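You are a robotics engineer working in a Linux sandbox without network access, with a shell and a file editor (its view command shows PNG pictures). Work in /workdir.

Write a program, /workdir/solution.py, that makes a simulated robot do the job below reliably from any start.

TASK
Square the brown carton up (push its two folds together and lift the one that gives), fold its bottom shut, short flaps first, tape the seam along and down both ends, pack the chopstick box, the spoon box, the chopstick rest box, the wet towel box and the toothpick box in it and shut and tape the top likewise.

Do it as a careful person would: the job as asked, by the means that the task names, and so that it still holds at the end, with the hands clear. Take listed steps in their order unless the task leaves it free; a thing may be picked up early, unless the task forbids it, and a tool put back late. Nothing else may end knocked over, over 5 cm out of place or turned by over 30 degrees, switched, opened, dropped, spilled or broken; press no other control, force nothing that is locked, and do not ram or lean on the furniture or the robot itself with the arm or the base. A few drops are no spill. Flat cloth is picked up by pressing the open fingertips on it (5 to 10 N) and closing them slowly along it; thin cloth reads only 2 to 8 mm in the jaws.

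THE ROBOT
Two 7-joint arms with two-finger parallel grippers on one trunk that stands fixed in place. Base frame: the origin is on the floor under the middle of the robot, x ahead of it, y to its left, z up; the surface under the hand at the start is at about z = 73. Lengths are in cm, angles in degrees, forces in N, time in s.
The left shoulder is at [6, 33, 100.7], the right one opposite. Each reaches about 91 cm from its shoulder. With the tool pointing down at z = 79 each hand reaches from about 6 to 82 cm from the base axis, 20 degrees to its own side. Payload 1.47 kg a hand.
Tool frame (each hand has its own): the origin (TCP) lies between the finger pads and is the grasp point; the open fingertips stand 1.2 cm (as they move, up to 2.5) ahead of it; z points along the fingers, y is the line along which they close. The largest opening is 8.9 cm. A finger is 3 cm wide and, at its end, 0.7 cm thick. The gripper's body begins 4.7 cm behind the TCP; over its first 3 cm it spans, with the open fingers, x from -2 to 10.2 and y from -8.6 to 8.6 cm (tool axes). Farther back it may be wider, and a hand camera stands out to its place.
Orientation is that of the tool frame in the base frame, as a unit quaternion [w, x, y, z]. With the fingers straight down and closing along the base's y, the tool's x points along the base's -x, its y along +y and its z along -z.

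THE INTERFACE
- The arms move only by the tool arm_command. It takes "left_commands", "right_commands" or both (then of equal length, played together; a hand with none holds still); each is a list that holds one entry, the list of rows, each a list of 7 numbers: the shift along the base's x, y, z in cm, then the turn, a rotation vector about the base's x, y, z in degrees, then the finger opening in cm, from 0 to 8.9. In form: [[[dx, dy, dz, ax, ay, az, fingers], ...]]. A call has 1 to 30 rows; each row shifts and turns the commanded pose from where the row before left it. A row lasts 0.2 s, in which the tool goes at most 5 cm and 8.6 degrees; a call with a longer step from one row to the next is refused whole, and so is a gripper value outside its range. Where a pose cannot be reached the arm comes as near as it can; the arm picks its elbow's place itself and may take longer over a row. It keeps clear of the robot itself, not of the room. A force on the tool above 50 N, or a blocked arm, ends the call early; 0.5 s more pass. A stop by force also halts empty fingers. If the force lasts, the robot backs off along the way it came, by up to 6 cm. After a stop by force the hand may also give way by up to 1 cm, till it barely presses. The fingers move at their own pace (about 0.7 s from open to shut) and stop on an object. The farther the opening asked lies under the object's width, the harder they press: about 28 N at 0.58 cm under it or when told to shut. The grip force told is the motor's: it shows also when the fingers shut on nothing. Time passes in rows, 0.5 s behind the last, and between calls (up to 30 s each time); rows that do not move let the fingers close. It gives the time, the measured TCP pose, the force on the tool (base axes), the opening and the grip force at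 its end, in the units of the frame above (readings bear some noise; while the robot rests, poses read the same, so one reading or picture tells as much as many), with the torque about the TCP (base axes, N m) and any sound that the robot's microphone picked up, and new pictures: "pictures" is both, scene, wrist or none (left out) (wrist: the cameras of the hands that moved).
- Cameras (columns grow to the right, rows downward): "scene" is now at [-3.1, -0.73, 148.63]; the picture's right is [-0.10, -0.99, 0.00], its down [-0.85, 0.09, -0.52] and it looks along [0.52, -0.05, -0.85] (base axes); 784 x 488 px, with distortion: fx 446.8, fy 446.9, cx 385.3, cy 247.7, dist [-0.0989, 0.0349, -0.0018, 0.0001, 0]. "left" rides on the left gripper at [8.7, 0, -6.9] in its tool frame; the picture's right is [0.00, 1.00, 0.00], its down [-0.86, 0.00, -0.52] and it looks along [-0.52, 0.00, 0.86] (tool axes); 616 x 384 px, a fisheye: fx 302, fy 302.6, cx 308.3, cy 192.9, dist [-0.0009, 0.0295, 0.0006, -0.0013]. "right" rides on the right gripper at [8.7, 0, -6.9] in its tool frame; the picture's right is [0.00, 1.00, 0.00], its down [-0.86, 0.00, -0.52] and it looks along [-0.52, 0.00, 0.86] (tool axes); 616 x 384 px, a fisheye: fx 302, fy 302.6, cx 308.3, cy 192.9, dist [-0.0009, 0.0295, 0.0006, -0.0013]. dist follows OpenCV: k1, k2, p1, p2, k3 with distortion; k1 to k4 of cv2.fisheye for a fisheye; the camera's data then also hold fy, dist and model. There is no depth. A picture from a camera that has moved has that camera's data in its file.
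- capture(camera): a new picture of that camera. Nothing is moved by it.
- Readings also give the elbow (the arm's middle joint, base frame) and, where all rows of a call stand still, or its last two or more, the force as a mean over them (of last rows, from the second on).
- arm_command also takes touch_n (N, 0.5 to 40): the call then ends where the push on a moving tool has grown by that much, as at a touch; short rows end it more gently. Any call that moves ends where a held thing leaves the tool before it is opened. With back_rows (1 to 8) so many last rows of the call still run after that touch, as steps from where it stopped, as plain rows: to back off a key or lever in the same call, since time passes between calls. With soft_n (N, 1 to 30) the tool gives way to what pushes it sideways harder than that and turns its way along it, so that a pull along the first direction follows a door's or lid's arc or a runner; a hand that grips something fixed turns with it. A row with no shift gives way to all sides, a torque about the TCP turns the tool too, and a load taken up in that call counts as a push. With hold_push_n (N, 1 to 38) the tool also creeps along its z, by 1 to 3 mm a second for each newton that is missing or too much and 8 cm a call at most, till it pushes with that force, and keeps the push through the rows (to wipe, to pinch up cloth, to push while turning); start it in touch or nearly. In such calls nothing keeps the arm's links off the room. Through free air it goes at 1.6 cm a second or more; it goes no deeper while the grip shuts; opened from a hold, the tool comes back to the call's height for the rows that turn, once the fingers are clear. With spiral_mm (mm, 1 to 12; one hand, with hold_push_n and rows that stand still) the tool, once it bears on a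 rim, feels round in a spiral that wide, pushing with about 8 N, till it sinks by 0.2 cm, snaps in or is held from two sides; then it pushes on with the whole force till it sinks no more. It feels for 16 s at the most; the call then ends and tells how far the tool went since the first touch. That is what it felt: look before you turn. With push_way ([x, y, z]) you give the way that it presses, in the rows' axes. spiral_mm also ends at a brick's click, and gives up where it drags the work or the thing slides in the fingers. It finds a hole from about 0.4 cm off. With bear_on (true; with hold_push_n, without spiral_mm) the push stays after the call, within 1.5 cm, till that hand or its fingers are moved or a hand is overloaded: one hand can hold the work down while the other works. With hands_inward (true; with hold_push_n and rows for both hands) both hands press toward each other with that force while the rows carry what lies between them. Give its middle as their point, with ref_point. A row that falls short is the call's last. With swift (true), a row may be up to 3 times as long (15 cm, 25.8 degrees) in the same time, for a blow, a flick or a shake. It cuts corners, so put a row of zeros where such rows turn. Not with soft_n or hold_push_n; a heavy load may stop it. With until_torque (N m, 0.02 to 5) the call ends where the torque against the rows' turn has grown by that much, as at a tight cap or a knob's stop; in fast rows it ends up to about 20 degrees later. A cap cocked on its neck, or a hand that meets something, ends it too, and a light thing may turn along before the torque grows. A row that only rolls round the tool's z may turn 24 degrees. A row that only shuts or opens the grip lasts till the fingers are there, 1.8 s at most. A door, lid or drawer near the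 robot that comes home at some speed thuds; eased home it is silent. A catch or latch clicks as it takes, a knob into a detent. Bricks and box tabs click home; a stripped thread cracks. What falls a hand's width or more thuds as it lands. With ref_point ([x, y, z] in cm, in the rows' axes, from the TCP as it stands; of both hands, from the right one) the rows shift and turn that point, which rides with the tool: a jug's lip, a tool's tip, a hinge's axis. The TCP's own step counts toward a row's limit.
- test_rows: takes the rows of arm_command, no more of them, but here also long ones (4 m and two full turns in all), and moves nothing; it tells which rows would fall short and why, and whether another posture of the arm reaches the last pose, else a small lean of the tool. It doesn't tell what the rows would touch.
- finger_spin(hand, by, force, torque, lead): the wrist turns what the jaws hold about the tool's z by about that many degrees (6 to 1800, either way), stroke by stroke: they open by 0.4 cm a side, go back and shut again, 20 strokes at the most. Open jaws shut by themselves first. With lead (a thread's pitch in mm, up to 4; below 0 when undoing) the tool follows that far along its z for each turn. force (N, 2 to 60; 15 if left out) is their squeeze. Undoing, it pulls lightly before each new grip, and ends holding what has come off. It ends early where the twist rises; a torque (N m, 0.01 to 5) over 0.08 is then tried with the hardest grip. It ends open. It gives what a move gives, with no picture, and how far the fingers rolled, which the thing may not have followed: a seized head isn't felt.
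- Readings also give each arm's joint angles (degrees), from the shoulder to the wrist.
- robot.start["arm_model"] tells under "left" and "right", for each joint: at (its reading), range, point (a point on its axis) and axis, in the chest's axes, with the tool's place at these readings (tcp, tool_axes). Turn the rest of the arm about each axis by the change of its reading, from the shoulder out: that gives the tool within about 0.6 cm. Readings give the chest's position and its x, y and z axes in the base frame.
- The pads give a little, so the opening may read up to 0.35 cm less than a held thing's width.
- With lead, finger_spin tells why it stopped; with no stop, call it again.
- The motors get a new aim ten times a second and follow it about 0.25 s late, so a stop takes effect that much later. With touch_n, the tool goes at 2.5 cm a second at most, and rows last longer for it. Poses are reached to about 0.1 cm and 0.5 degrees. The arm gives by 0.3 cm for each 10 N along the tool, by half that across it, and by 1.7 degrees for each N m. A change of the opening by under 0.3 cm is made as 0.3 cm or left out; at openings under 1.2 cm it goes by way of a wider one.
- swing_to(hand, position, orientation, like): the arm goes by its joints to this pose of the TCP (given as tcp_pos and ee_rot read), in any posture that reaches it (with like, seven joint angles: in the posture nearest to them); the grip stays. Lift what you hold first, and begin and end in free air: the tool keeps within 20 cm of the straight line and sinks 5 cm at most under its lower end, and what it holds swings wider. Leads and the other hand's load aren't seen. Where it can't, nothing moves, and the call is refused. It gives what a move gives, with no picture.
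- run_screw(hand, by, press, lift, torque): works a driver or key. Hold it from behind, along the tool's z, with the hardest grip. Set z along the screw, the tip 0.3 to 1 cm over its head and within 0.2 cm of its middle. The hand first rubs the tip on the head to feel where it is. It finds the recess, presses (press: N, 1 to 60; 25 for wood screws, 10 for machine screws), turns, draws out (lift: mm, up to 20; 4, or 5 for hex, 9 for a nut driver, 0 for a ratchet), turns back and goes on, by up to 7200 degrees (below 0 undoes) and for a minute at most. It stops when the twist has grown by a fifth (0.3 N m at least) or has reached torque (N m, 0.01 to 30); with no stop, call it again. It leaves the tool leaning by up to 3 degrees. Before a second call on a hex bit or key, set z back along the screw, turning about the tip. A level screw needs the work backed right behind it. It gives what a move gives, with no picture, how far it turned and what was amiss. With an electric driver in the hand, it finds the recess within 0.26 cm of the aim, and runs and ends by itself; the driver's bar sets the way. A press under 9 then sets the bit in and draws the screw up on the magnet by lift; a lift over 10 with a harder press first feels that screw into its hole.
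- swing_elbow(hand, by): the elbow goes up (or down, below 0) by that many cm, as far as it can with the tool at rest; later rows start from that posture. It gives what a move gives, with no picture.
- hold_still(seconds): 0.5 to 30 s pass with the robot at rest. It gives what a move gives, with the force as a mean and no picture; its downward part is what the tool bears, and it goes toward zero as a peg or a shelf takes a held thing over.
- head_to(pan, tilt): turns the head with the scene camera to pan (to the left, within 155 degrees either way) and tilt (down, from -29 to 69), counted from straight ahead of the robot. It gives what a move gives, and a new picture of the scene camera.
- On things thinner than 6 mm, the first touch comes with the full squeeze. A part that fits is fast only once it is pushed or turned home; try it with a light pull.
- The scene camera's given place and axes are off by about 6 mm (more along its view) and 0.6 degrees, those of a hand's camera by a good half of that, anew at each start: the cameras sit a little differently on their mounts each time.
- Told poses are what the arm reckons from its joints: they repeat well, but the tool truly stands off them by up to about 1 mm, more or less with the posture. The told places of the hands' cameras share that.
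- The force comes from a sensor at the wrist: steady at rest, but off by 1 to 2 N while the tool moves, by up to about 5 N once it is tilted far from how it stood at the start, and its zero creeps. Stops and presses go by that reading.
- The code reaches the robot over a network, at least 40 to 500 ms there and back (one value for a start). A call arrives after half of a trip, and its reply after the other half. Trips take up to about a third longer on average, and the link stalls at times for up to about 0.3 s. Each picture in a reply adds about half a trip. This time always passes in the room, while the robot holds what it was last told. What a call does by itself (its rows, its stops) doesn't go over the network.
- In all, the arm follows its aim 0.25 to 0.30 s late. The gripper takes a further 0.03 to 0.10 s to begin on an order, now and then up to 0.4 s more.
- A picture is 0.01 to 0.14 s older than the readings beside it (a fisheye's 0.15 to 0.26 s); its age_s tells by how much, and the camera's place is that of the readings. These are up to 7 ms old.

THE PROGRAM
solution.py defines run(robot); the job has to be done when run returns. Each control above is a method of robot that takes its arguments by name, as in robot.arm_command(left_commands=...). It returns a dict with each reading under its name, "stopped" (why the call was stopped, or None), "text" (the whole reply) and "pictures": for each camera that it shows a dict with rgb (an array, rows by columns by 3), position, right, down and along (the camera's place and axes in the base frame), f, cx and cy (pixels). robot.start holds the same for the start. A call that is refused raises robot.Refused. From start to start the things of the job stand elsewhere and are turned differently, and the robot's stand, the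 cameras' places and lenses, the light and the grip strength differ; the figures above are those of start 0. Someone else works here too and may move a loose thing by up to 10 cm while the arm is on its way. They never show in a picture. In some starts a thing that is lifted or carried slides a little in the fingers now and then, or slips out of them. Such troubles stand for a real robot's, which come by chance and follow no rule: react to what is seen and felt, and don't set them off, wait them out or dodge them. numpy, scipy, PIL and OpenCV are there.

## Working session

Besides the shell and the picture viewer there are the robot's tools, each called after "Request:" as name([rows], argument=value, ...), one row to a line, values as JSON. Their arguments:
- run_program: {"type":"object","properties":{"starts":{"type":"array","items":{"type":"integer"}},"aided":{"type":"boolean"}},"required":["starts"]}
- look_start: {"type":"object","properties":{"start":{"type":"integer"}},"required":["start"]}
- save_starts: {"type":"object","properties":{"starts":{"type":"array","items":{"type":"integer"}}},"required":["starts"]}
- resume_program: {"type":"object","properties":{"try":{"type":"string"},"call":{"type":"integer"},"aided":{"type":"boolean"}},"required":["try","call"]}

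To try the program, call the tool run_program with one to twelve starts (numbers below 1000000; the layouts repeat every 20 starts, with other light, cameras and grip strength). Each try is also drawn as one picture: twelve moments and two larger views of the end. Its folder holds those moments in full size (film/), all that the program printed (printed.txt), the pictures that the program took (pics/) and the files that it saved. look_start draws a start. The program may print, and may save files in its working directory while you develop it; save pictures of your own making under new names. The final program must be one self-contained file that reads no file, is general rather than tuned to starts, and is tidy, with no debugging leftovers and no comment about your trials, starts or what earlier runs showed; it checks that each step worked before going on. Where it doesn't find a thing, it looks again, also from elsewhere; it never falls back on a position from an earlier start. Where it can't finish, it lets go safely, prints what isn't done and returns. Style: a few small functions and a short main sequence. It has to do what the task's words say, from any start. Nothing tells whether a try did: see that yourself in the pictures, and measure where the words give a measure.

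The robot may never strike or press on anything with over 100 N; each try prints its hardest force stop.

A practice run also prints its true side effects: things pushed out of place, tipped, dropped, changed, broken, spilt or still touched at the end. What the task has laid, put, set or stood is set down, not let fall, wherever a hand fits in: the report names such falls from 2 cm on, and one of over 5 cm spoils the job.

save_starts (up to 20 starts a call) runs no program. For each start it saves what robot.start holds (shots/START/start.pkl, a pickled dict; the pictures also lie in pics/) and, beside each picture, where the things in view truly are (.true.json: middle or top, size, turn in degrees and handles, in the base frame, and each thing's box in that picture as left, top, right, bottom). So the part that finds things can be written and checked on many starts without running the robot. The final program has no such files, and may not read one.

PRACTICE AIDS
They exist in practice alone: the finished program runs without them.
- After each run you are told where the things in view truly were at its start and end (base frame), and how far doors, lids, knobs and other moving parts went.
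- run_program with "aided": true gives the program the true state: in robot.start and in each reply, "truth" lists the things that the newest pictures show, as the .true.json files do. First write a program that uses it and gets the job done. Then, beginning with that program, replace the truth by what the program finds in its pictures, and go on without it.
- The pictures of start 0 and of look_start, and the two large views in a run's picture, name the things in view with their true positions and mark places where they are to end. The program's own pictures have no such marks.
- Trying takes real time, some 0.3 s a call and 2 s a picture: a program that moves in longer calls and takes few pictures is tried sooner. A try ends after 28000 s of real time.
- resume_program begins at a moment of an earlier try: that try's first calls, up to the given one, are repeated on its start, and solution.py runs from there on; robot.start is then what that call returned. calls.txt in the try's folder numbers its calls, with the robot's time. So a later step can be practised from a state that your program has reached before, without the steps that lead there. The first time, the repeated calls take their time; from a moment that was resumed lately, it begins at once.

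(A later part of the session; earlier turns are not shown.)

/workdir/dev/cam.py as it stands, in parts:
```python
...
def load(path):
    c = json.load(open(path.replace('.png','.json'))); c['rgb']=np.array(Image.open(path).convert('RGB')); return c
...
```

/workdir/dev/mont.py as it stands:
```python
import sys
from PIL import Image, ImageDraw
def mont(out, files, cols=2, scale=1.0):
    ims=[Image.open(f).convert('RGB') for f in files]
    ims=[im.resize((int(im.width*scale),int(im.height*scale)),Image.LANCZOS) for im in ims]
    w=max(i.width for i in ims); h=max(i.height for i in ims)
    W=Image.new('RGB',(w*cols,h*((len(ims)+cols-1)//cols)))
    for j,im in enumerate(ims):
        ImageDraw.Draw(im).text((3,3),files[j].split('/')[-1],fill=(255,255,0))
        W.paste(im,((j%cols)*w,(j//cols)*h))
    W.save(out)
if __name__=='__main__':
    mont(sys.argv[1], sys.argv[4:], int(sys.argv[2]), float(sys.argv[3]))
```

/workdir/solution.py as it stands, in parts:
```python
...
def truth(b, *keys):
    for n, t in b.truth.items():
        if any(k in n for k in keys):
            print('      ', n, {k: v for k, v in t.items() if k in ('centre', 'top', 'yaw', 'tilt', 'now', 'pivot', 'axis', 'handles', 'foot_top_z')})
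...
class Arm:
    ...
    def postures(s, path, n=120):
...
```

Request:
run_program(starts=[0], aided=true)

```text
start 0: the program ran to its end; ended at 68 s after 29 calls; force stops 1, the hardest at 50 N; side effects: none; picture: runs/009_start0/film.png
truly, at the start (base frame, cm): brown carton middle [43.6, 10.6, 74.0], turned -90.0 degrees; chopstick box middle [47.3, -44.5, 75.3], turned 166.0 degrees; brown carton inside top [39.1, 10.6, 82.6], turned -90.0 degrees; spoon box middle [32.3, 33.6, 75.6], turned -88.0 degrees; chopstick rest box middle [40.3, 33.1, 75.3], turned -93.0 degrees; wet towel box middle [48.4, 36.8, 75.6], turned 74.0 degrees; toothpick box middle [59.9, 30.8, 75.4], turned -14.0 degrees; brown carton back bottom flap middle [34.2, -6.4, 75.0], turned to 0.0 degrees (shut 90.0, open 0.0); brown carton back wall middle [43.5, -6.4, 75.0], turned to 178.0 degrees (shut 90.0, open 0.0); teal prep board middle [44.1, 1.1, 73.4], turned -90.0 degrees; brown carton back top flap middle [52.9, -6.4, 75.0], turned to 0.0 degrees (shut 90.0, open 0.0); brown carton left wall middle [43.6, 14.1, 74.7], turned to 2.0 degrees (shut 90.0, open 0.0); brown carton left bottom flap middle [34.6, 14.1, 74.7], turned to 0.0 degrees (shut 90.0, open 0.0); brown carton front bottom flap middle [34.2, 10.6, 74.0], turned to 0.0 degrees (shut 90.0, open 0.0); brown carton left top flap middle [52.6, 14.1, 74.7], turned to 0.0 degrees (shut 90.0, open 0.0); red tape gun middle [43.9, -28.4, 76.7], turned 0.0 degrees
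truly, at the end (base frame, cm): brown carton middle [43.8, 5.9, 74.0], turned -90.0 degrees; chopstick box middle [47.3, -44.5, 75.3], turned 166.0 degrees; brown carton inside top [39.3, 5.9, 82.6], turned -90.0 degrees; spoon box middle [32.3, 33.6, 75.6], turned -88.0 degrees; chopstick rest box middle [40.3, 33.1, 75.3], turned -93.0 degrees; wet towel box middle [48.4, 36.8, 75.6], turned 74.0 degrees; toothpick box middle [59.9, 30.8, 75.4], turned -14.0 degrees; brown carton back wall middle [43.8, 5.9, 91.3], turned to 89.9 degrees (shut 90.0, open 0.0); brown carton back bottom flap middle [34.4, 6.0, 91.3], turned to 0.0 degrees (shut 90.0, open 0.0); brown carton back top flap middle [53.2, 5.9, 91.3], turned to 0.0 degrees (shut 90.0, open 0.0); brown carton right wall middle [43.7, -6.3, 82.7], turned to 90.1 degrees (shut 90.0, open 0.0); brown carton right bottom flap middle [34.7, -6.3, 82.6], turned to -0.0 degrees (shut 90.0, open 0.0); brown carton right top flap middle [52.7, -6.3, 82.6], turned to -0.0 degrees (shut 90.0, open 0.0); brown carton left wall middle [43.8, 18.1, 82.7], turned to 90.1 degrees (shut 90.0, open 0.0); teal prep board middle [44.1, 1.1, 73.4], turned -90.0 degrees; brown carton left bottom flap middle [34.8, 18.1, 82.7], turned to 0.0 degrees (shut 90.0, open 0.0)
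truly, parts that move: brown carton back bottom flap turns from 90 (shut) to 0 (open) degrees: 0 at the start, 0 to 0 on the way, 0 at the end; brown carton back wall turns from 90 (shut) to 0 (open) degrees: 178 at the start, 45 to 178 on the way, 89.9 at the end; brown carton back top flap turns from 90 (shut) to 0 (open) degrees: 0 at the start, 0 to 0 on the way, 0 at the end; brown carton left wall turns from 90 (shut) to 0 (open) degrees: 2 at the start, 2 to 106.7 on the way, 90.1 at the end; brown carton left bottom flap turns from 90 (shut) to 0 (open) degrees: 0 at the start, 0 to 0 on the way, 0 at the end; brown carton front bottom flap turns from 90 (shut) to 0 (open) degrees: 0 at the start, 0 to 0.2 on the way, 0.2 at the end; brown carton left top flap turns from 90 (shut) to 0 (open) degrees: 0 at the start, 0 to 0 on the way, 0 at the end; brown carton front top flap turns from 90 (shut) to 0 (open) degrees: 0 at the start, 0 to 0.2 on the way, 0.1 at the end
2.5 B 0.0 -0.0 0.1 0.0 T 0.0 None 0.0 0.0 [43.7, 11.7, 74.0] -91.0 0
24 t 28.7 l [40.8 24.2 76.6] F[ 1 19  3] w0.0 r [ 40.8 -17.3  82.1] F[ -1 -22   7] w0.0
    W 21.8 None 158.3 B 0.0 -0.0 0.0 0.0 T 0.0 None 0.0 0.0 [43.7, 11.7, 74.0] -91.0 0
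40 t 30.5 l [40.8 24.5 76.7] F[-2 10  8] w0.0 r [ 40.9 -15.5  85.4] F[ -3 -23  13] w0.0
    W 34.1 None 145.9 B 0.0 -0.0 0.1 0.0 T 0.0 None 0.0 0.0 [43.8, 11.9, 74.0] -90.0 0
STOP stopped in row 12 (right hand): the force on the tool passed its limit at 50 N (the readings are from after the stop); the commanded pose is now the measured one
75 t 33.6 l [40.9 25.5 76.7] F[0 1 1] w0.0 r [41.2 -9.3 90.7] F[-1 -3  3] w0.0
    W 61.6 None 118.4 B 0.0 -0.0 0.1 0.0 T 0.0 None 0.2 0.0 [43.9, 12.1, 74.0] -90.0 0
    W 14.5 None 165.5 B 0.0 -0.0 0.1 0.0 T 0.0 None 0.2 0.0 [43.7, 11.6, 74.0] -90.0 0
    W 14.5 None 165.5 B 0.0 -0.0 0.1 0.0 T 0.0 None 0.2 0.0 [43.7, 11.6, 74.0] -90.0 0
45 t 44.6 l [40.8 24.7 76.7] F[-2  9 10] w0.0 r [ 40.8 -10.1  88.2] F[ 0 -3  1] w5.08
    W 46.9 None 133.1 B 0.0 -0.0 0.1 0.0 T 0.0 None 0.2 0.0 [43.7, 11.7, 74.0] -90.0 0
80 t 48.4 l [40.8 19.4 76.5] F[0 1 1] w0.0 r [40.8 -7.9 93. ] F[ 0 -2  0] w5.08
    W 79.4 79.4 100.6 B 0.0 -0.0 0.1 0.0 T 0.0 None 0.2 0.0 [43.6, 5.4, 74.2] -90.0 1
press t 50.6 l [40.8 19.5 76.5] F[-1  5  1] w0.0 r [40.8 -7.6 92.5] F[-2 -5  6] w5.13
left off t 54.9 l [40.8 37.4 96.5] F[0 0 0] w0.0 r [40.8 -7.4 92.5] F[-1 -2  6] w5.13
    W 82.0 82.0 98.0 B 0.0 -0.0 0.1 0.0 T 0.0 None 0.1 0.0 [43.6, 5.4, 74.0] -90.0 0
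STOP stopped in row 9 (right hand): the held thing left the tool; the commanded pose is now the measured one
105 t 57.8 r [40.8 -1.4 92. ] F[ 1 -1  3] w5.04
    W 106.7 106.7 73.3 B 0.0 -0.0 0.1 0.0 T 0.0 -0.0 0.1 0.0 [43.6, 5.4, 74.0] -90.0 0
125 t 60.4 r [40.8  3.4 89.7] F[1 0 3] w5.04
    W 106.7 124.8 55.2 B 0.0 -0.0 0.1 0.0 T 0.0 -0.0 0.1 0.0 [43.6, 5.4, 74.0] -90.0 0
135 t 62.2 r [40.8  5.2 87.7] F[ 0 -1  2] w5.04
    W 106.7 135.0 45.0 B 0.0 -0.0 0.1 0.0 T 0.0 -0.0 0.1 0.0 [43.6, 5.4, 74.0] -90.0 0
137 t 64.0 r [40.9  5.6 87.7] F[ 1 -2  7] w5.17
    W 106.7 135.0 45.0 B 0.0 -0.0 0.1 0.0 T 0.0 -0.0 0.1 0.0 [43.8, 5.8, 74.0] -90.0 0
139 t 65.2 r [41.   5.7 87.7] F[ -4 -11  17] w5.17
    W 106.7 135.0 45.0 B 0.0 -0.0 0.1 0.0 T 0.0 -0.0 0.1 0.0 [43.8, 5.9, 74.0] -90.0 0
STOP stopped in row 3 (right hand): the held thing left the tool; the commanded pose is now the measured one
    W 94.1 94.1 85.9 B 0.0 -0.0 0.2 0.0 T 0.0 -0.0 0.1 0.0 [43.8, 5.9, 74.0] -90.0 0
```

```bash
cd /workdir; head -c -2200 runs/009_start0/printed.txt
```

```text
   posture left -17 [-30. -16.  47. 147.  16.  45.   4.] [-54.  22.  68. 153.  17.  14.  -5.]
   posture right -20 [  4.  -9.  19. 145.   4.  44.  20.] [ 17.  18.  34. 117.   6.  33.  43.]
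STOP touch
board t 14.3 l [40.8 24.2 76.3] F[0 0 0] w0.0
STOP touch
board t 17.8 r [ 40.8 -20.   76.2] F[0 0 1] w0.0
STOP touch
touch t 21.2 l [40.8 24.3 76.5] F[0 1 0] w0.0 r [ 40.8 -18.6  76.4] F[0 0 0] w0.0
gap 41.52
load t 22.9 l [40.8 24.1 76.5] F[ 0 23  4] w0.0 r [ 40.8 -18.6  76.4] F[ -1 -26   5] w0.0
load t 23.9 l [40.8 24.  76.5] F[ 0 27  4] w0.0 r [ 40.8 -18.6  76.4] F[  1 -30   5] w0.0
8 t 26.5 l [40.8 24.1 76.5] F[ 0 27  4] w0.0 r [ 40.7 -18.4  78.1] F[  0 -31   2] w0.0
    W 7.5 None 172.5 B 0.0 -0.0 0.1 0.0 T 0.0 None 0.0 0.0 [43.7, 11.7, 74.0] -91.0 0
24 t 28.7 l [40.8 24.2 76.6] F[ 1 19  3] w0.0 r [ 40.8 -17.3  82.1] F[ -1 -22   7] w0.0
    W 21.8 None 158.3 B 0.0 -0.0 0.0 0.0 T 0.0 None 0.0 0.0 [43.7, 11.7, 74.0] -91.0 0
40 t 30.5 l [40.8 24.5 76.7] F[-2 10  8] w0.0 r [ 40.9 -
```

```bash
cd /workdir && grep -h -o "STOP.*" runs/009_start0/printed.txt | sort | uniq -c; cp dev/base.py dev/base_old.py; cat > dev/base.py <<'E'
import re
import cv2
import numpy as np
from scipy.spatial.transform import Rotation

X, Y, Z = np.eye(3)
HANDS = ('left', 'right')
SIDE = {'left': 1, 'right': -1}
BOARD = 73.8


class Trouble(Exception):
    """A step did not work."""


def vec(*a):
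    return np.array(a, float)


def unit(v):
    return np.asarray(v, float) / np.linalg.norm(v)


def sin(a):
    return np.sin(np.radians(a))


def cos(a):
    return np.cos(np.radians(a))


def rot(axis, angle):
    return Rotation.from_rotvec(angle * unit(axis), degrees=True).as_matrix()


def frame(along, camera):
    """Tool axes with the fingers along one direction and the hand camera toward another."""
    z = unit(along)
    x = unit(camera - z * (camera @ z))
    return np.column_stack([x, np.cross(z, x), z])


def reach(opening):
    """How far the fingertips stand ahead of the TCP."""
    return np.sqrt(30.25 - (opening / 2 - .81) ** 2) - 2.97


def tips(point, axes, opening, x=0, y=0):
    """Waypoint that brings the spot (x, y) of the fingertips' plane to a point."""
    return point - axes @ vec(x, y, reach(opening)), axes, opening


def shifted(waypoint, shift):
    return (waypoint[0] + shift, *waypoint[1:])


class Arm:
    """Kinematics of one arm, for choosing postures."""

    def __init__(self, start, hand):
        model, chest = start['arm_model'][hand], vec(*start['chest position'])
        self.at, self.range = np.array(model['at']), np.array(model['range'])
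        self.points, self.axes = model['point'] + chest, [unit(a) for a in model['axis']]
        self.tcp, self.tool = model['tcp'] + chest, np.transpose(model['tool_axes'])

    def forward(self, q):
        turn, shift, points, axes = np.tile(np.eye(3), (len(q), 1, 1)), np.zeros((len(q), 3)), [], []
        for point, axis, angle in zip(self.points, self.axes, (q - self.at).T):
            points.append(turn @ point + shift)
            axes.append(turn @ axis)
            k, a = np.cross(np.eye(3), axis), angle[:, None, None]
            turn = turn @ (np.eye(3) + sin(a) * k + (1 - cos(a)) * (k @ k))
            shift = points[-1] - turn @ point
        return turn @ self.tcp + shift, turn @ self.tool, np.stack(points, 1), np.stack(axes, 1)

    def inverse(self, waypoint, q, rounds):
        low, high = self.range[:, 0] + 2, self.range[:, 1] - 2
        for _ in range(rounds):
            tcp, tool, points, axes = self.forward(q)
            miss = np.c_[waypoint[0] - tcp, 20 * Rotation.from_matrix(waypoint[1] @ tool.transpose(0, 2, 1)).as_rotvec()]
            jac = np.concatenate([np.cross(axes, tcp[:, None] - points), 20 * axes], 2)
            free = jac * np.clip(np.minimum(q - low, high - q) / 20, .05, 1)[..., None]
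            step = np.degrees(free @ np.linalg.solve(jac.transpose(0, 2, 1) @ free + .5 * np.eye(6), miss[..., None]))[..., 0]
            q = np.clip(q + step * np.minimum(1, 20 / (np.abs(step).max(1, keepdims=True) + 1e-9)), low, high)
        return q, np.linalg.norm(miss, axis=1) < .2

    def plan(self, path, now):
        """Cost and first joint angles of the most comfortable way through the waypoints."""
        q = vec(0, 10, 0, 110, 0, 20, 0) + np.random.default_rng(0).uniform(-1, 1, (90, 7)) * [70, 40, 50, 40, 170, 90, 170]
        ways = np.zeros((len(q), 0, 7))
        for i, waypoint in enumerate(path):
            q, ok = self.inverse(waypoint, q, 15 if i else 40)
            if not ok.any():
                return np.inf, None
            q, ways = q[ok], np.concatenate([ways, q[:, None]], 1)[ok]
        height = self.forward(ways.reshape(-1, 7))[2][..., 2].reshape(ways.shape).min(1)
        margin = np.minimum(ways - self.range[:, 0], self.range[:, 1] - ways).min((1, 2))
        cost = (25 - np.minimum(margin, 25) + np.abs(ways).max(1) @ [.03, 0, .03, 0, .04, 0, 0]
                + .1 * np.abs(np.diff(ways, axis=1)).max((1, 2), initial=0) + .005 * np.abs(ways[:, 0] - now).sum(1)
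                + np.maximum(0, 108 - height[:, 3]) + 2 * np.maximum(0, 90 - height[:, 5]))
        return cost.min(), ways[cost.argmin(), 0]


class Body:
    """The robot, moved through waypoints (TCP position, tool axes, opening)."""

    def __init__(self, robot):
        self.robot, self.state, self.truth = robot, {}, {}
        self.note(robot.start)
        self.arms = {h: Arm(robot.start, h) for h in HANDS}
        self.aim = {h: (*self.pose(h), min(self.state[h + '_width'], 8.9)) for h in HANDS}

    def note(self, reply):
        self.state.update(reply)
        self.truth.update({t['name']: t for t in reply.get('truth') or []})
        return reply

    def pose(self, hand):
        return vec(*self.state[hand + '_tcp_pos']), Rotation.from_quat(np.roll(self.state[hand + '_ee_rot'], -1)).as_matrix()

    def force(self, hand):
        return vec(*self.state[hand + '_contact_force'])

    def plan(self, hand, path):
        return self.arms[hand].plan(path, self.state[hand + '_joint angles'])

    def swing(self, hand, path):
        """Go by the joints to the first waypoint, in a posture that suits all of them."""
        cost, joints = self.plan(hand, path)
        print('  swing', hand, round(cost, 1), None if joints is None else joints.round())
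        if joints is None:
            raise Trouble(f'the {hand} hand cannot reach its work')
        place, axes, _ = path[0]
        reply = self.note(self.robot.swing_to(hand=hand, position=place.tolist(), like=joints.tolist(),
                                              orientation=np.roll(Rotation.from_matrix(axes).as_quat(), 1).tolist()))
        self.aim[hand] = (*self.pose(hand), self.aim[hand][2])
        if reply['stopped']:
            raise Trouble(reply['stopped'])

    def move(self, ways, step=4.5, turn=8, holding=False, **options):
        """Lead the hands through their waypoints in step with each other; tell whether a touch ended it."""
        poses, last = [], self.aim
        for stage in zip(*ways.values()):
            legs = {h: (w[0] - last[h][0], Rotation.from_matrix(w[1] @ last[h][1].T).as_rotvec(degrees=True)) for h, w in zip(ways, stage)}
            n = int(np.ceil(max(.1, *(max(np.linalg.norm(d) / step, np.linalg.norm(r) / turn) for d, r in legs.values()))))
            poses += [{h: (last[h][0] + d * k / n, Rotation.from_rotvec(r * k / n, degrees=True).as_matrix() @ last[h][1], w[2])
                       for (h, (d, r)), w in zip(legs.items(), stage)} for k in range(1, n + 1)]
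            last = poses[-1]
        while poses:
            batch, poses = poses[:30], poses[30:]
            rows = {h + '_commands': [[[*map(float, b[h][0] - a[h][0]),
                                        *map(float, Rotation.from_matrix(b[h][1] @ a[h][1].T).as_rotvec(degrees=True)), float(b[h][2])]
                                       for a, b in zip([self.aim] + batch, batch)]] for h in ways}
            stopped = self.note(self.robot.arm_command(**rows, **options))['stopped']
            if not stopped:
                self.aim.update(batch[-1])
                continue
            row = int((re.findall(r'row (\d+)', stopped) or [len(batch)])[0])
            self.aim.update({h: (*self.pose(h), batch[min(row, len(batch)) - 1][h][2]) for h in ways})
            if 'as much as was asked' in stopped:
                return True
            print('  STOP', stopped[:150])
            if 'left the tool' not in stopped or holding:
                raise Trouble(stopped)
            return self.move({h: [p[h] for p in batch[row - 1:] + poses] for h in ways}, step + .01, turn + .01, **options)
        return False

    def go(self, hand, *way, **options):
        return self.move({hand: way}, **options)

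    def nudge(self, hand, shift, **options):
        return self.go(hand, shifted(self.aim[hand], shift), **options)
E
cat > dev/dbg.py <<'E'

np.set_printoptions(precision=2, suppress=True, linewidth=200)
def snap(b, cam='scene'): return b.note(b.robot.capture(camera=cam))['pictures'][cam]
def brief(b, tag, hands=HANDS):
    l = b.state
    print(tag, 't', l['t'], *[f"{h[0]} {b.pose(h)[0].round(1)} F{np.round(l[h+'_contact_force']).astype(int)} w{l[h+'_width']}" for h in hands])
def angles(b, cam='scene'):
    b.truth = {}; snap(b, cam)
    T = b.truth; g = lambda n: T.get('brown carton ' + n, {}).get('now', '-'); c = T.get('brown carton', {})
    print('    W', g('left wall'), g('right wall'), g('back wall'), 'B', *[g(k + ' bottom flap') for k in ('left', 'right', 'front', 'back')], 'T', *[g(k + ' top flap') for k in ('left', 'right', 'front', 'back')], *[c.get(k) for k in ('centre', 'yaw', 'tilt')])
def dump(b, *keys):
    for n, t in b.truth.items():
        if any(k in n for k in keys): print('     ', n, {k: v for k, v in t.items() if k not in ('name', 'box', 'moves', 'shut_open')})
E
cat > dev/flip.py <<'E'


def flip(body, centre, yaw, goal, goal_yaw):
    """Press the end walls between both hands and roll the carton a quarter turn away from the robot."""
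    def grip(hand, share, out=0, up=0):
        heading = rot(Z, yaw + share * (goal_yaw - yaw))
        roll = heading @ rot(Y, 90 * share)
        middle = centre + share * (goal - centre) + Z * up
        slant = roll @ rot(Y, -45 - bias) @ -Z
        along = heading[:, 1] * SIDE[hand]
        return tips(middle + along * (12.4 + out) - roll[:, 0] * 1.2, frame(slant * sin(30) - along * cos(30), -slant), 3, x=1.5)

    def arc(hand, out):
        rise = lambda s: BOARD + 1.5 + (centre[2] - BOARD) * cos(90 * s) + (goal[2] - BOARD) * sin(90 * s) - np.interp(s, [0, 1], [centre[2], goal[2]])
        return [grip(hand, s, out, rise(s)) for s in np.linspace(0, 1, 7)]

    bias = float(np.interp(max(centre[0], goal[0]), [52, 62], [0, 25]))
    for h in HANDS:
        body.swing(h, [grip(h, 0, 10, 18), grip(h, 0, 3)] + arc(h, 0)[::2] + [grip(h, 1), grip(h, 1, 8, 14)])
    body.move({h: [grip(h, 0, 4, 6), grip(h, 0, 2.5)] for h in HANDS})
    out = 0
    for _ in range(5):
        body.move({h: [grip(h, 0, out)] for h in HANDS}, step=.5); brief(body, 'press')
        squeeze = (body.force('left') - body.force('right')) @ rot(Z, yaw)[:, 1] / 2
        if squeeze > 7:
            break
        out -= (10 - squeeze) / 30
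    body.move({h: arc(h, out) for h in HANDS}, step=2, turn=6, holding=True); brief(body, 'rolled'); angles(body)
    body.move({h: [grip(h, 1, out, -1.5)] for h in HANDS}, step=.25, touch_n=3); brief(body, 'down')
    side = rot(Z, goal_yaw)[:, 1]
    body.move({h: [shifted(body.aim[h], side * SIDE[h] * 3)] for h in HANDS}, step=.7)
    body.move({h: [grip(h, 1, 5, 4), grip(h, 1, 10, 16)] for h in HANDS})
E
cat > dev/m.py <<'E'
def run(robot):
    b = Body(robot)
    b.nudge('right', vec(0, -12, 14))
    flip(b, vec(43.8, 5.9, 82.7), 0, vec(44, 5, 87.4), 0); angles(b); dump(b, 'carton')
E
cat dev/base.py dev/dbg.py dev/flip.py dev/m.py > solution.py; python3 -c "exec(open('solution.py').read())"
```

```text
      1 STOP stopped in row 12 (right hand): the force on the tool passed its limit at 50 N (the readings are from after the stop); the commanded pose is now the measured one
      1 STOP stopped in row 3 (right hand): the held thing left the tool; the commanded pose is now the measured one
      1 STOP stopped in row 9 (right hand): the held thing left the tool; the commanded pose is now the measured one
      3 STOP touch
```

Request:
resume_program(try="009_start0", call=29, aided=true)

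```text
start 0: the program ran to its end; ended at 98 s after 13 calls; force stops 1, the hardest at 50 N; side effects: none; picture: runs/010_start0/film.png
truly, at the start (base frame, cm): brown carton middle [43.6, 10.6, 74.0], turned -90.0 degrees; chopstick box middle [47.3, -44.5, 75.3], turned 166.0 degrees; brown carton inside top [39.1, 10.6, 82.6], turned -90.0 degrees; spoon box middle [32.3, 33.6, 75.6], turned -88.0 degrees; chopstick rest box middle [40.3, 33.1, 75.3], turned -93.0 degrees; wet towel box middle [48.4, 36.8, 75.6], turned 74.0 degrees; toothpick box middle [59.9, 30.8, 75.4], turned -14.0 degrees; brown carton back bottom flap middle [34.2, -6.4, 75.0], turned to 0.0 degrees (shut 90.0, open 0.0); brown carton back wall middle [43.5, -6.4, 75.0], turned to 178.0 degrees (shut 90.0, open 0.0); teal prep board middle [44.1, 1.1, 73.4], turned -90.0 degrees; brown carton back top flap middle [52.9, -6.4, 75.0], turned to 0.0 degrees (shut 90.0, open 0.0); brown carton left wall middle [43.6, 14.1, 74.7], turned to 2.0 degrees (shut 90.0, open 0.0); brown carton left bottom flap middle [34.6, 14.1, 74.7], turned to 0.0 degrees (shut 90.0, open 0.0); brown carton front bottom flap middle [34.2, 10.6, 74.0], turned to 0.0 degrees (shut 90.0, open 0.0); brown carton left top flap middle [52.6, 14.1, 74.7], turned to 0.0 degrees (shut 90.0, open 0.0); red tape gun middle [43.9, -28.4, 76.7], turned 0.0 degrees
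truly, at the end (base frame, cm): brown carton middle [35.4, 5.0, 87.4], turned -90.0 degrees; chopstick box middle [47.3, -44.5, 75.3], turned 166.0 degrees; brown carton inside top [44.1, 5.0, 91.9], turned -90.0 degrees; spoon box middle [32.3, 33.6, 75.6], turned -88.0 degrees; chopstick rest box middle [40.3, 33.1, 75.3], turned -93.0 degrees; wet towel box middle [48.4, 36.8, 75.6], turned 74.0 degrees; toothpick box middle [59.9, 30.8, 75.4], turned -14.0 degrees; brown carton right bottom flap middle [44.1, -7.2, 96.4], turned to -0.0 degrees (shut 90.0, open 0.0); brown carton left bottom flap middle [44.1, 17.2, 96.4], turned to 0.0 degrees (shut 90.0, open 0.0); brown carton right wall middle [44.2, -7.2, 87.4], turned to 89.4 degrees (shut 90.0, open 0.0); brown carton left wall middle [44.1, 17.2, 87.4], turned to 89.4 degrees (shut 90.0, open 0.0); brown carton front bottom flap middle [35.4, 5.0, 96.8], turned to 0.2 degrees (shut 90.0, open 0.0); brown carton back bottom flap middle [52.8, 4.9, 96.8], turned to 0.0 degrees (shut 90.0, open 0.0); red tape gun middle [43.9, -28.4, 76.7], turned 0.0 degrees; brown carton right top flap middle [44.1, -7.2, 78.5], turned to -0.0 degrees (shut 90.0, open 0.0); brown carton left top flap middle [44.1, 17.2, 78.5], turned to 0.0 degrees (shut 90.0, open 0.0)
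truly, parts that move: brown carton back bottom flap turns from 90 (shut) to 0 (open) degrees: 0 at the start, 0 to 0 on the way, 0 at the end; brown carton back wall turns from 90 (shut) to 0 (open) degrees: 178 at the start, 45 to 178 on the way, 90.6 at the end; brown carton back top flap turns from 90 (shut) to 0 (open) degrees: 0 at the start, 0 to 0 on the way, 0 at the end; brown carton left wall turns from 90 (shut) to 0 (open) degrees: 2 at the start, 2 to 135 on the way, 89.4 at the end; brown carton left bottom flap turns from 90 (shut) to 0 (open) degrees: 0 at the start, 0 to 0 on the way, 0 at the end; brown carton front bottom flap turns from 90 (shut) to 0 (open) degrees: 0 at the start, 0 to 0.2 on the way, 0.2 at the end; brown carton left top flap turns from 90 (shut) to 0 (open) degrees: 0 at the start, 0 to 0 on the way, 0 at the end; brown carton front top flap turns from 90 (shut) to 0 (open) degrees: 0 at the start, 0 to 0.2 on the way, 0.1 at the end
  swing left 20.8 [-127.   79.  103.  152.  -10.   44. -122.]
  swing right 23.3 [-113.   76.  104.  163.  -17.   21. -109.]
press t 84.2 l [42.6 21.2 82.6] F[ 0 -1  0] w2.99 r [42.7 -9.4 82.7] F[ 1 -1  1] w2.97
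press t 85.4 l [42.7 21.2 82.6] F[-2  4  1] w2.99 r [42.7 -9.3 82.7] F[ 1 -6  1] w2.97
press t 86.4 l [42.7 21.2 82.6] F[-2  7  2] w2.99 r [42.7 -9.2 82.7] F[ 0 -9  2] w2.97
rolled t 91.0 l [44.1 20.3 90. ] F[0 9 0] w2.99 r [ 44.2 -10.2  90. ] F[ 1 -8  1] w2.97
    W 90.1 90.1 89.9 B 0.0 -0.0 0.2 0.0 T 0.0 -0.0 - - [35.4, 5.0, 88.9] -90.0 91
down t 93.7 l [44.1 20.3 88.7] F[0 1 0] w2.99 r [ 44.2 -10.3  88.6] F[ 1 -1  2] w2.97
    W 89.4 89.4 - B 0.0 -0.0 0.2 0.0 T 0.0 -0.0 - - [35.4, 5.0, 87.4] -90.0 90
      brown carton {'centre': [35.4, 5.0, 87.4], 'size': [24.0, 10.1, 0.4], 'yaw': -90.0, 'tilt': 90, 'foot_top_z': [82.4, 92.5]}
      brown carton inside {'top': [44.1, 5.0, 91.9], 'size': [22.8, 15.8], 'yaw': -90.0}
      brown carton right bottom flap {'centre': [44.1, -7.2, 96.4], 'handles': [[41.4, -7.2, 99.9]], 'axis': [-1.0, 0.01, 0.0], 'pivot': [44.1, -7.2, 92.1], 'now': -0.0}
      brown carton left bottom flap {'centre': [44.1, 17.2, 96.4], 'handles': [[46.8, 17.1, 99.9]], 'axis': [1.0, -0.01, 0.0], 'pivot': [44.1, 17.2, 92.1], 'now': 0.0}
      brown carton right wall {'centre': [44.2, -7.2, 87.4], 'axis': [0.0, 0.0, 1.0], 'pivot': [35.6, -7.0, 87.4], 'now': 89.4}
      brown carton left wall {'centre': [44.1, 17.2, 87.4], 'axis': [0.0, 0.0, 1.0], 'pivot': [52.6, 16.9, 87.4], 'now': 89.4}
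      brown carton front bottom flap {'centre': [35.4, 5.0, 96.8], 'handles': [[35.4, 8.9, 100.3]], 'axis': [0.0, 1.0, 0.0], 'pivot': [35.4, 5.0, 92.5], 'now': 0.2}
      brown carton back bottom flap {'centre': [52.8, 4.9, 96.8], 'handles': [[52.8, 1.0, 100.3]], 'axis': [0.0, -1.0, 0.0], 'pivot': [52.8, 4.9, 92.5], 'now': 0.0}
      brown carton right top flap {'centre': [44.1, -7.2, 78.5], 'handles': [[44.1, -7.2, 75.0]], 'axis': [1.0, -0.01, 0.0], 'pivot': [44.1, -7.2, 82.8], 'now': -0.0}
      brown carton left top flap {'centre': [44.1, 17.2, 78.5], 'handles': [[44.1, 17.2, 75.0]], 'axis': [-1.0, 0.01, 0.0], 'pivot': [44.1, 17.2, 82.8], 'now': 0.0}
```

```bash
cd /workdir; head -c -2200 runs/010_start0/printed.txt
```

```text
(no output)
```

```bash
cd /workdir && ls runs/010_start0/film; cat runs/010_start0/calls.txt | tail -16; python3 dev/mont.py v/film.png 3 0.85 $(ls runs/010_start0/film/*.png | tail -6)
```

```text
00_0s.png
01_14s.png
02_21s.png
03_34s.png
04_45s.png
05_51s.png
06_64s.png
07_68s.png
08_80s.png
09_91s.png
10_97s.png
11_98s.png
27 65.2 s arm_command
28 66.6 s arm_command
29 67.8 s arm_command
30 69.8 s arm_command
31 74.0 s swing_to
32 80.4 s swing_to
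33 82.4 s arm_command
34 84.2 s arm_command
35 85.4 s arm_command
36 86.4 s arm_command
37 91.0 s arm_command
38 91.3 s capture
39 93.7 s arm_command
40 95.5 s arm_command
41 97.1 s arm_command
42 97.4 s capture
```

View /workdir/v/film.png

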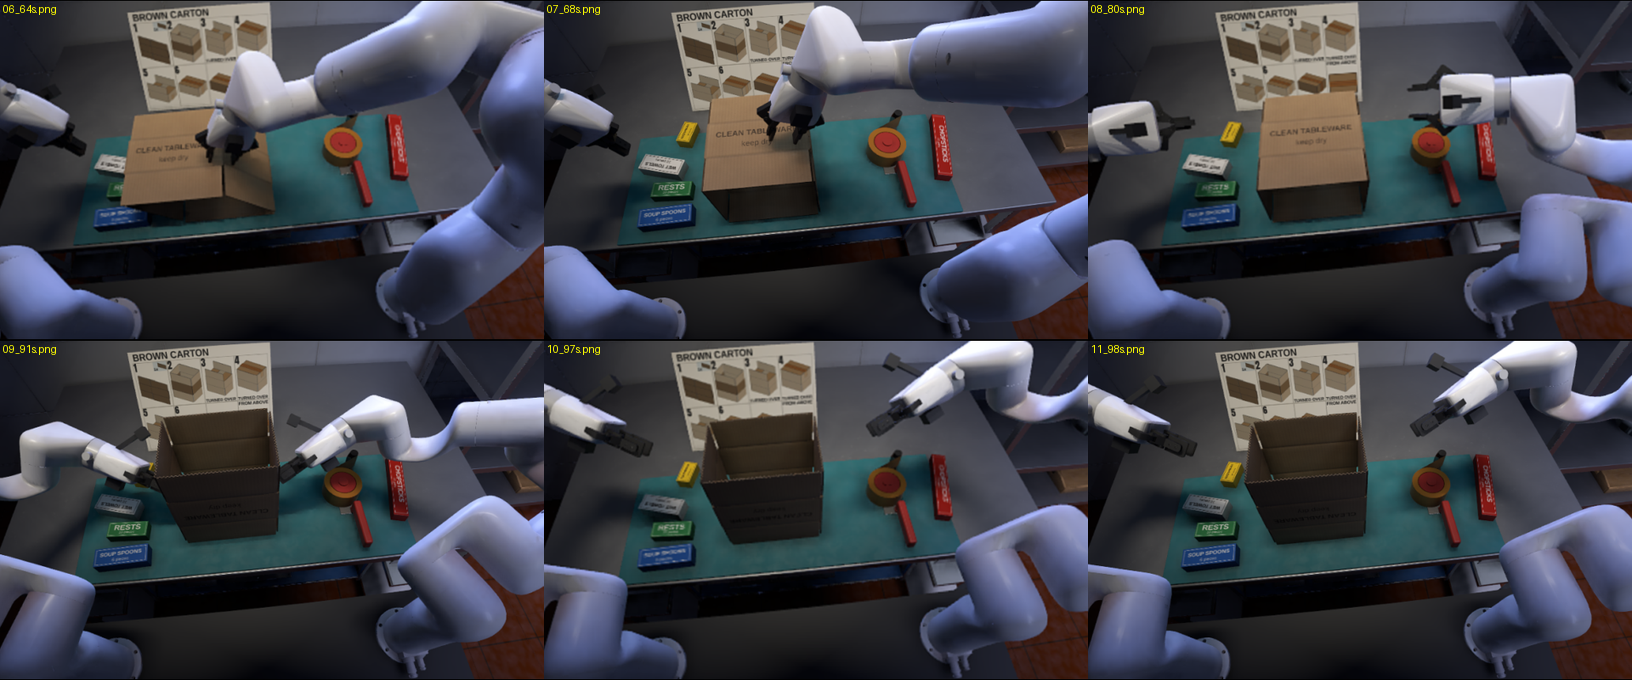

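```bash
cd /workdir && python3 - <<'E'
import pickle,numpy as np
st=pickle.load(open('shots/0/start.pkl','rb'))
for h in ('left','right'): print(st['arm_model'][h]['range'])
print(st['arm_model']['left']['point'])
E
cat > dev/fold.py <<'E'


def fold(body, top, yaw):
    """Fold the flaps that stand up from the rim round `top`; the left hand stays on the long ones."""
    across, along = rot(Z, yaw)[:, :2].T

    def finger(hand, out, half, angle, lean, off=0, slide=0):
        out = out * SIDE[hand]
        spot = top + out * (half - 5 * sin(angle) + off * cos(angle)) + Z * (5 * cos(angle) + off * sin(angle)) + along * slide
        axes = frame(-Z * cos(lean) - out * sin(lean), along * SIDE[hand])
        return spot, axes

    def short(hand, angle, off=0, up=0):
        spot, axes = finger(hand, along, 12.2, angle, 15, .2 + off)
        return tips(spot + Z * (up - .4), axes, 0, x=np.interp(angle, [75, 135], [-1.5, 1.5]) if 0 else (-1.5 if angle < 105 else 1.5))

    def long(hand, angle, off=0, up=0):
        spot, axes = finger(hand, across, 8.7, angle, 30, .9 + off, 2)
        return tips(spot + Z * up, axes, 0)

    for h in HANDS:
        body.swing(h, [short(h, 0, 4, 12), short(h, 0), short(h, 135), long(h, 0, 2, 8), long(h, 90)])
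    body.move({h: [short(h, 0, 2.5, 6), short(h, 0, 2)] for h in HANDS})
    for seg in ([0, 15, 30], [45, 60], [75, 90], [104, 120], [128], [135], [140]):
        body.move({h: [short(h, a) for a in seg] for h in HANDS}, step=1); brief(body, seg[-1]); angles(body)
    body.move({h: [short(h, 90, 2), short(h, 90, 2, 12)] for h in HANDS}, step=2); angles(body)
    body.move({h: [long(h, 0, 3, 9), long(h, 0, 2)] for h in HANDS})
    for seg in ([0, 15, 30], [45, 60], [75, 85], [90], [96]):
        body.move({h: [long(h, a) for a in seg] for h in HANDS}, step=1); brief(body, seg[-1]); angles(body)
    body.move({h: [long(h, 60), long(h, 30, 1), long(h, 30, 4, 3)] for h in HANDS}, step=2); angles(body)
E
cat > dev/m.py <<'E'
def run(robot):
    b = Body(robot)
    fold(b, vec(44.1, 5.0, 92.5), 0)
E
cat dev/base.py dev/dbg.py dev/fold.py dev/m.py > solution.py; python3 - <<'E'
exec(open('/workdir/solution.py').read())
import pickle
st=pickle.load(open('/workdir/shots/0/start.pkl','rb'))
class R: start=st
b=Body(R())
def sw(h,path): print(h,b.plan(h,path))
b.swing=sw; b.move=lambda *a,**k:False; brief=lambda *a:0; angles=brief
fold(b, vec(44.1, 5.0, 92.5), 0)
E
```

```text
[[-175.0, 175.0], [-116.0, 118.0], [-175.0, 175.0], [-3.0, 181.0], [-175.0, 175.0], [-95.0, 178.0], [-175.0, 175.0]]
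[[-175.0, 175.0], [-116.0, 118.0], [-175.0, 175.0], [-3.0, 181.0], [-175.0, 175.0], [-95.0, 178.0], [-175.0, 175.0]]
[[6.0, 33.0, 0.0], [6.0, 33.0, 0.0], [-3.44, 50.28, 21.7], [1.05, 49.46, 24.3], [33.06, 36.3, 30.24], [33.06, 36.3, 30.24], [39.76, 32.71, 20.54]]
left (inf, None)
right (np.float64(10.083168723108429), array([-15.99, -16.79,  29.63, 109.97,  23.07,  81.92, 100.1 ]))
```

```bash
cd /workdir && cat > dev/fold.py <<'E'


def fold(body, top, yaw):
    """Fold the flaps that stand up from the rim round `top`; the left hand stays on the long ones."""
    across, along = rot(Z, yaw)[:, :2].T

    def finger(hand, hinge, lean, angle, off=0, up=0):
        out = unit(hinge * [1, 1, 0]) * SIDE[hand]
        axes = frame(-Z * cos(lean) - out * sin(lean), -along)
        normal = out * cos(angle) + Z * sin(angle)
        off += .2 + np.abs(normal @ axes[:, :2]) @ [1.5, .7]
        return tips(top + hinge * [SIDE[hand], SIDE[hand], 1] + 5 * (Z * cos(angle) - out * sin(angle)) + normal * off + Z * up, axes, 0)

    short = lambda hand, *a: finger(hand, along * 12.2 - Z * .4, 15, *a)
    long = lambda hand, *a: finger(hand, across * 8.7, 30, *a)

    for h in HANDS:
        body.swing(h, [short(h, 0, 4, 12), short(h, 0), short(h, 135), long(h, 0, 2, 8), long(h, 90)])
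    body.move({h: [short(h, 0, 2.5, 6), short(h, 0, 2)] for h in HANDS})
    for seg in ([0, 15, 30], [45, 60, 75, 90], [104, 120], [128], [135], [140]):
        body.move({h: [short(h, a) for a in seg] for h in HANDS}, step=1); brief(body, seg[-1]); angles(body)
    body.move({h: [short(h, 90, 2), short(h, 90, 2, 12)] for h in HANDS}, step=2); angles(body)
    body.move({h: [long(h, 0, 3, 9), long(h, 0, 2)] for h in HANDS})
    for seg in ([0, 15, 30], [45, 60], [75, 85], [90], [96]):
        body.move({h: [long(h, a) for a in seg] for h in HANDS}, step=1); brief(body, seg[-1]); angles(body)
    body.move({h: [long(h, 60), long(h, 30, 1), long(h, 30, 4, 3)] for h in HANDS}, step=2); angles(body)
E
cat dev/base.py dev/dbg.py dev/fold.py dev/m.py > solution.py; cat > dev/dry.py <<'E'
exec(open('/workdir/solution.py').read())
import pickle
st=pickle.load(open('/workdir/shots/0/start.pkl','rb'))
class R: start=st
b=Body(R())
def sw(h,path):
    c,q=b.plan(h,path); print(h[0],round(c),None if q is None else q.round(),end='  ')
b.swing=sw; b.move=lambda *a,**k:False; brief=lambda *a:0; angles=brief
E
python3 - <<'E'
exec(open('/workdir/dev/dry.py').read())
for c in ((44,5),(37,8),(58,0),(46,-8),(46,14)):
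  for z in (92.5,84.3):
    for psi in (0,30,60):
        print(c,z,psi,end=' '); fold(b, vec(*c, z), psi); print()
E
```

```text
(44, 5) 92.5 0 Traceback (most recent call last):
  File "<stdin>", line 5, in <module>
  File "<string>", line 203, in fold
  File "<string>", line 7, in sw
OverflowError: cannot convert float infinity to integer
```

```bash
cd /workdir && sed -i 's/round(c)/np.round(c)/' dev/dry.py && python3 - <<'E'
exec(open('/workdir/dev/dry.py').read())
for c in ((44,5),(37,8),(58,0),(46,-8),(46,14)):
  for z in (92.5,84.3):
    for psi in (0,30,60):
        print(c,z,psi,end=' '); fold(b, vec(*c, z), psi); print()
E
```

```text
(44, 5) 92.5 0 l inf None  r 9.0 [-11. -16.  25. 110.  22.  82. 101.]  
(44, 5) 92.5 30 l 12.0 [ 11. -41.   3. 131.  13.  80. -48.]  r 9.0 [25. 12. -8. 79. 16. 93. 77.]  
(44, 5) 92.5 60 l 10.0 [ 25. -50.  10. 136.   7.  79.   2.]  r inf None  
(44, 5) 84.3 0 l inf None  r 13.0 [-23. -19.  38. 122.  28.  71.  95.]  
(44, 5) 84.3 30 l 12.0 [ -1. -44.  12. 145.  21.  70. -57.]  r 10.0 [ 32.  11. -15.  94.  18.  80.  73.]  
(44, 5) 84.3 60 l 15.0 [-10. -66.  33. 148.  36.  79. -24.]  r 11.0 [ 22.  42.   3.  46.  10. 101.  55.]  
(37, 8) 92.5 0 l 13.0 [ 11. -32.  -7. 123.  11.  87. -86.]  r 9.0 [ -5. -27.  24. 118.  25.  83. 105.]  
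(37, 8) 92.5 30 l 15.0 [ -1. -56.   6. 137.  17.  91. -56.]  r 8.0 [ 36.   0. -12.  93.  15.  88.  83.]  
(37, 8) 92.5 60 l 15.0 [ -6. -73.  20. 139.  26.  98. -20.]  r 10.0 [ 29.  32.  -1.  49.  14. 107.  61.]  
(37, 8) 84.3 0 l 12.0 [ 11. -34.  -8. 138.  11.  75. -88.]  r 12.0 [-10. -30.  31. 131.  31.  72.  99.]  
(37, 8) 84.3 30 l 24.0 [ -2. -62.   8. 153.  20.  81. -59.]  r 11.0 [ 13.  -0.  11. 107.  16.  75.  80.]  
(37, 8) 84.3 60 l 26.0 [  3. -80.  24. 155.  28.  89. -17.]  r 11.0 [25. 25.  5. 72. 11. 90. 59.]  
(58, 0) 92.5 0 l inf None  r 13.0 [-34.  16.  52.  82.   2.  84. 107.]  
(58, 0) 92.5 30 l inf None  r inf None  
(58, 0) 92.5 60 l 13.0 [  1. -24.  26. 118.  12.  69.  -6.]  r inf None  
(58, 0) 84.3 0 l inf None  r 16.0 [-50.  23.  72.  97.  -8.  71. 111.]  
(58, 0) 84.3 30 l inf None  r 9.0 [11. 44. -3. 43. 16. 98. 71.]  
(58, 0) 84.3 60 l 10.0 [ 18. -21.  14. 131.   5.  55.  -1.]  r inf None  
(46, -8) 92.5 0 l inf None  r 8.0 [  6. -15.  -5. 109.  14.  85.  90.]  
(46, -8) 92.5 30 l inf None  r 9.0 [12. 11. -9. 79. 15. 97. 63.]  
(46, -8) 92.5 60 l 9.0 [ 13. -33.  32. 122.  14.  72.  10.]  r inf None  
(46, -8) 84.3 0 l inf None  r 10.0 [  0. -15.   1. 123.  16.  73.  86.]  
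(46, -8) 84.3 30 l 13.0 [ 23. -27.  11. 136.  14.  58. -33.]  r 17.0 [ 5.  9. -1. 95. 14. 83. 61.]  
(46, -8) 84.3 60 l 9.0 [ 31. -29.  21. 135.   5.  57.  19.]  r 11.0 [10. 34.  2. 57.  9. 99. 43.]  
(46, 14) 92.5 0 l inf None  r 14.0 [-67. -32.  72.  97.  45.  92.  95.]  
(46, 14) 92.5 30 l 12.0 [  3. -39.  -5. 129.  10.  83. -62.]  r 9.0 [29. 25. -5. 60. 17. 96. 86.]  
(46, 14) 92.5 60 l 10.0 [  3. -56.   9. 138.  13.  83. -22.]  r inf None  
(46, 14) 84.3 0 l inf None  r 15.0 [-65. -35.  75. 110.  49.  82.  90.]  
(46, 14) 84.3 30 l 12.0 [ -4. -40.   0. 143.  14.  71. -68.]  r 11.0 [28. 21. -2. 79. 16. 81. 83.]  
(46, 14) 84.3 60 l 21.0 [  0. -61.  13. 153.  17.  74. -25.]  r inf None  
```

```bash
cd /workdir && cat > dev/fold.py <<'E'


def fold(body, top, yaw):
    """Fold the flaps that stand up from the rim round `top`; the left hand stays on the long ones."""
    across, along = rot(Z, yaw)[:, :2].T

    def finger(hand, hinge, out, angle, off=0, up=0):
        side = SIDE[hand]
        axes = frame(-Z * cos(15) - side * along * sin(15), side * along)
        normal = side * out * cos(angle) + Z * sin(angle)
        off += .2 + np.abs(normal @ axes[:, :2]) @ [1.5, .7]
        return tips(top + hinge * [side, side, 1] + 5 * (Z * cos(angle) - side * out * sin(angle)) + normal * off + Z * up, axes, 0)

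    short = lambda hand, *a: finger(hand, along * 12.2 - Z * .4, along, *a)
    long = lambda hand, *a: finger(hand, across * 8.7 + along * 4, across, *a)

    for h in HANDS:
        body.swing(h, [short(h, 0, 4, 12), short(h, 0), short(h, 135), long(h, 0, 2, 8), long(h, 90)])
    body.move({h: [short(h, 0, 2.5, 6), short(h, 0, 2)] for h in HANDS})
    for seg in ([0, 15, 30], [45, 60, 75, 90], [104, 120], [128], [135], [140]):
        body.move({h: [short(h, a) for a in seg] for h in HANDS}, step=1); brief(body, seg[-1]); angles(body)
    body.move({h: [short(h, 90, 2), short(h, 90, 2, 12)] for h in HANDS}, step=2); angles(body)
    body.move({h: [long(h, 0, 3, 9), long(h, 0, 2)] for h in HANDS})
    for seg in ([0, 15, 30], [45, 60], [75, 85], [90], [96]):
        body.move({h: [long(h, a) for a in seg] for h in HANDS}, step=1); brief(body, seg[-1]); angles(body)
    body.move({h: [long(h, 60), long(h, 30, 1), long(h, 30, 4, 3)] for h in HANDS}, step=2); angles(body)
E
cat dev/base.py dev/dbg.py dev/fold.py dev/m.py > solution.py; python3 - <<'E'
exec(open('/workdir/dev/dry.py').read())
for c in ((44,5),(37,8),(58,0),(46,-8),(46,14)):
  for z in (92.5,):
    for psi in (0,30,60):
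        print(c,z,psi,end=' '); fold(b, vec(*c, z), psi); print()
E
```

```text
(44, 5) 92.5 0 l 8.0 [  7. -18.  -2. 113.  14.  84.  94.]  r 6.0 [ 27. -15.  -6. 110.  13.  79. 109.]  
(44, 5) 92.5 30 l 7.0 [ 20. -41.  -3. 131.   8.  79. 137.]  r 6.0 [18. 12. -1. 79. 15. 93. 78.]  
(44, 5) 92.5 60 l 11.0 [-26. -67.  31. 133.  38.  96. 149.]  r inf None  
(37, 8) 92.5 0 l 8.0 [  8. -32.  -6. 123.  12.  88.  93.]  r 6.0 [ 35. -25.  -6. 119.  11.  78. 119.]  
(37, 8) 92.5 30 l 12.0 [-34. -62.  18. 135.  32. 102. 103.]  r 6.0 [29.  0. -5. 93. 15. 88. 83.]  
(37, 8) 92.5 60 l 13.0 [-20. -78.  22. 137.  33. 105. 149.]  r 7.0 [ 26.  32.   4.  49.  11. 107.  62.]  
(58, 0) 92.5 0 l inf None  r 5.0 [ 6. 11.  4. 82. 14. 86. 99.]  
(58, 0) 92.5 30 l 9.0 [ 22. -13.  -4. 110.  10.  72. 135.]  r inf None  
(58, 0) 92.5 60 l 14.0 [-45. -46.  51. 115.  42.  83. 150.]  r inf None  
(46, -8) 92.5 0 l 9.0 [ 24.  -9.  -1. 105.  14.  79. 110.]  r 6.0 [  7. -15.  -5. 109.  14.  85.  90.]  
(46, -8) 92.5 30 l 14.0 [ 22. -27.  10. 122.  12.  72. 149.]  r 6.0 [ 4. 11. -0. 79. 14. 97. 64.]  
(46, -8) 92.5 60 l 18.0 [-43. -71.  46. 117.  56. 103. 155.]  r inf None  
(46, 14) 92.5 0 l 8.0 [ -1. -14.  -6. 108.  13.  88.  82.]  r 6.0 [ 30.  -4.  -0. 100.  13.  77. 117.]  
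(46, 14) 92.5 30 l 7.0 [  1. -39.  -4. 129.  11.  83. 117.]  r 6.0 [24. 25.  3. 61. 14. 95. 88.]  
(46, 14) 92.5 60 l 9.0 [-10. -58.  14. 137.  20.  86. 150.]  r inf None  
```

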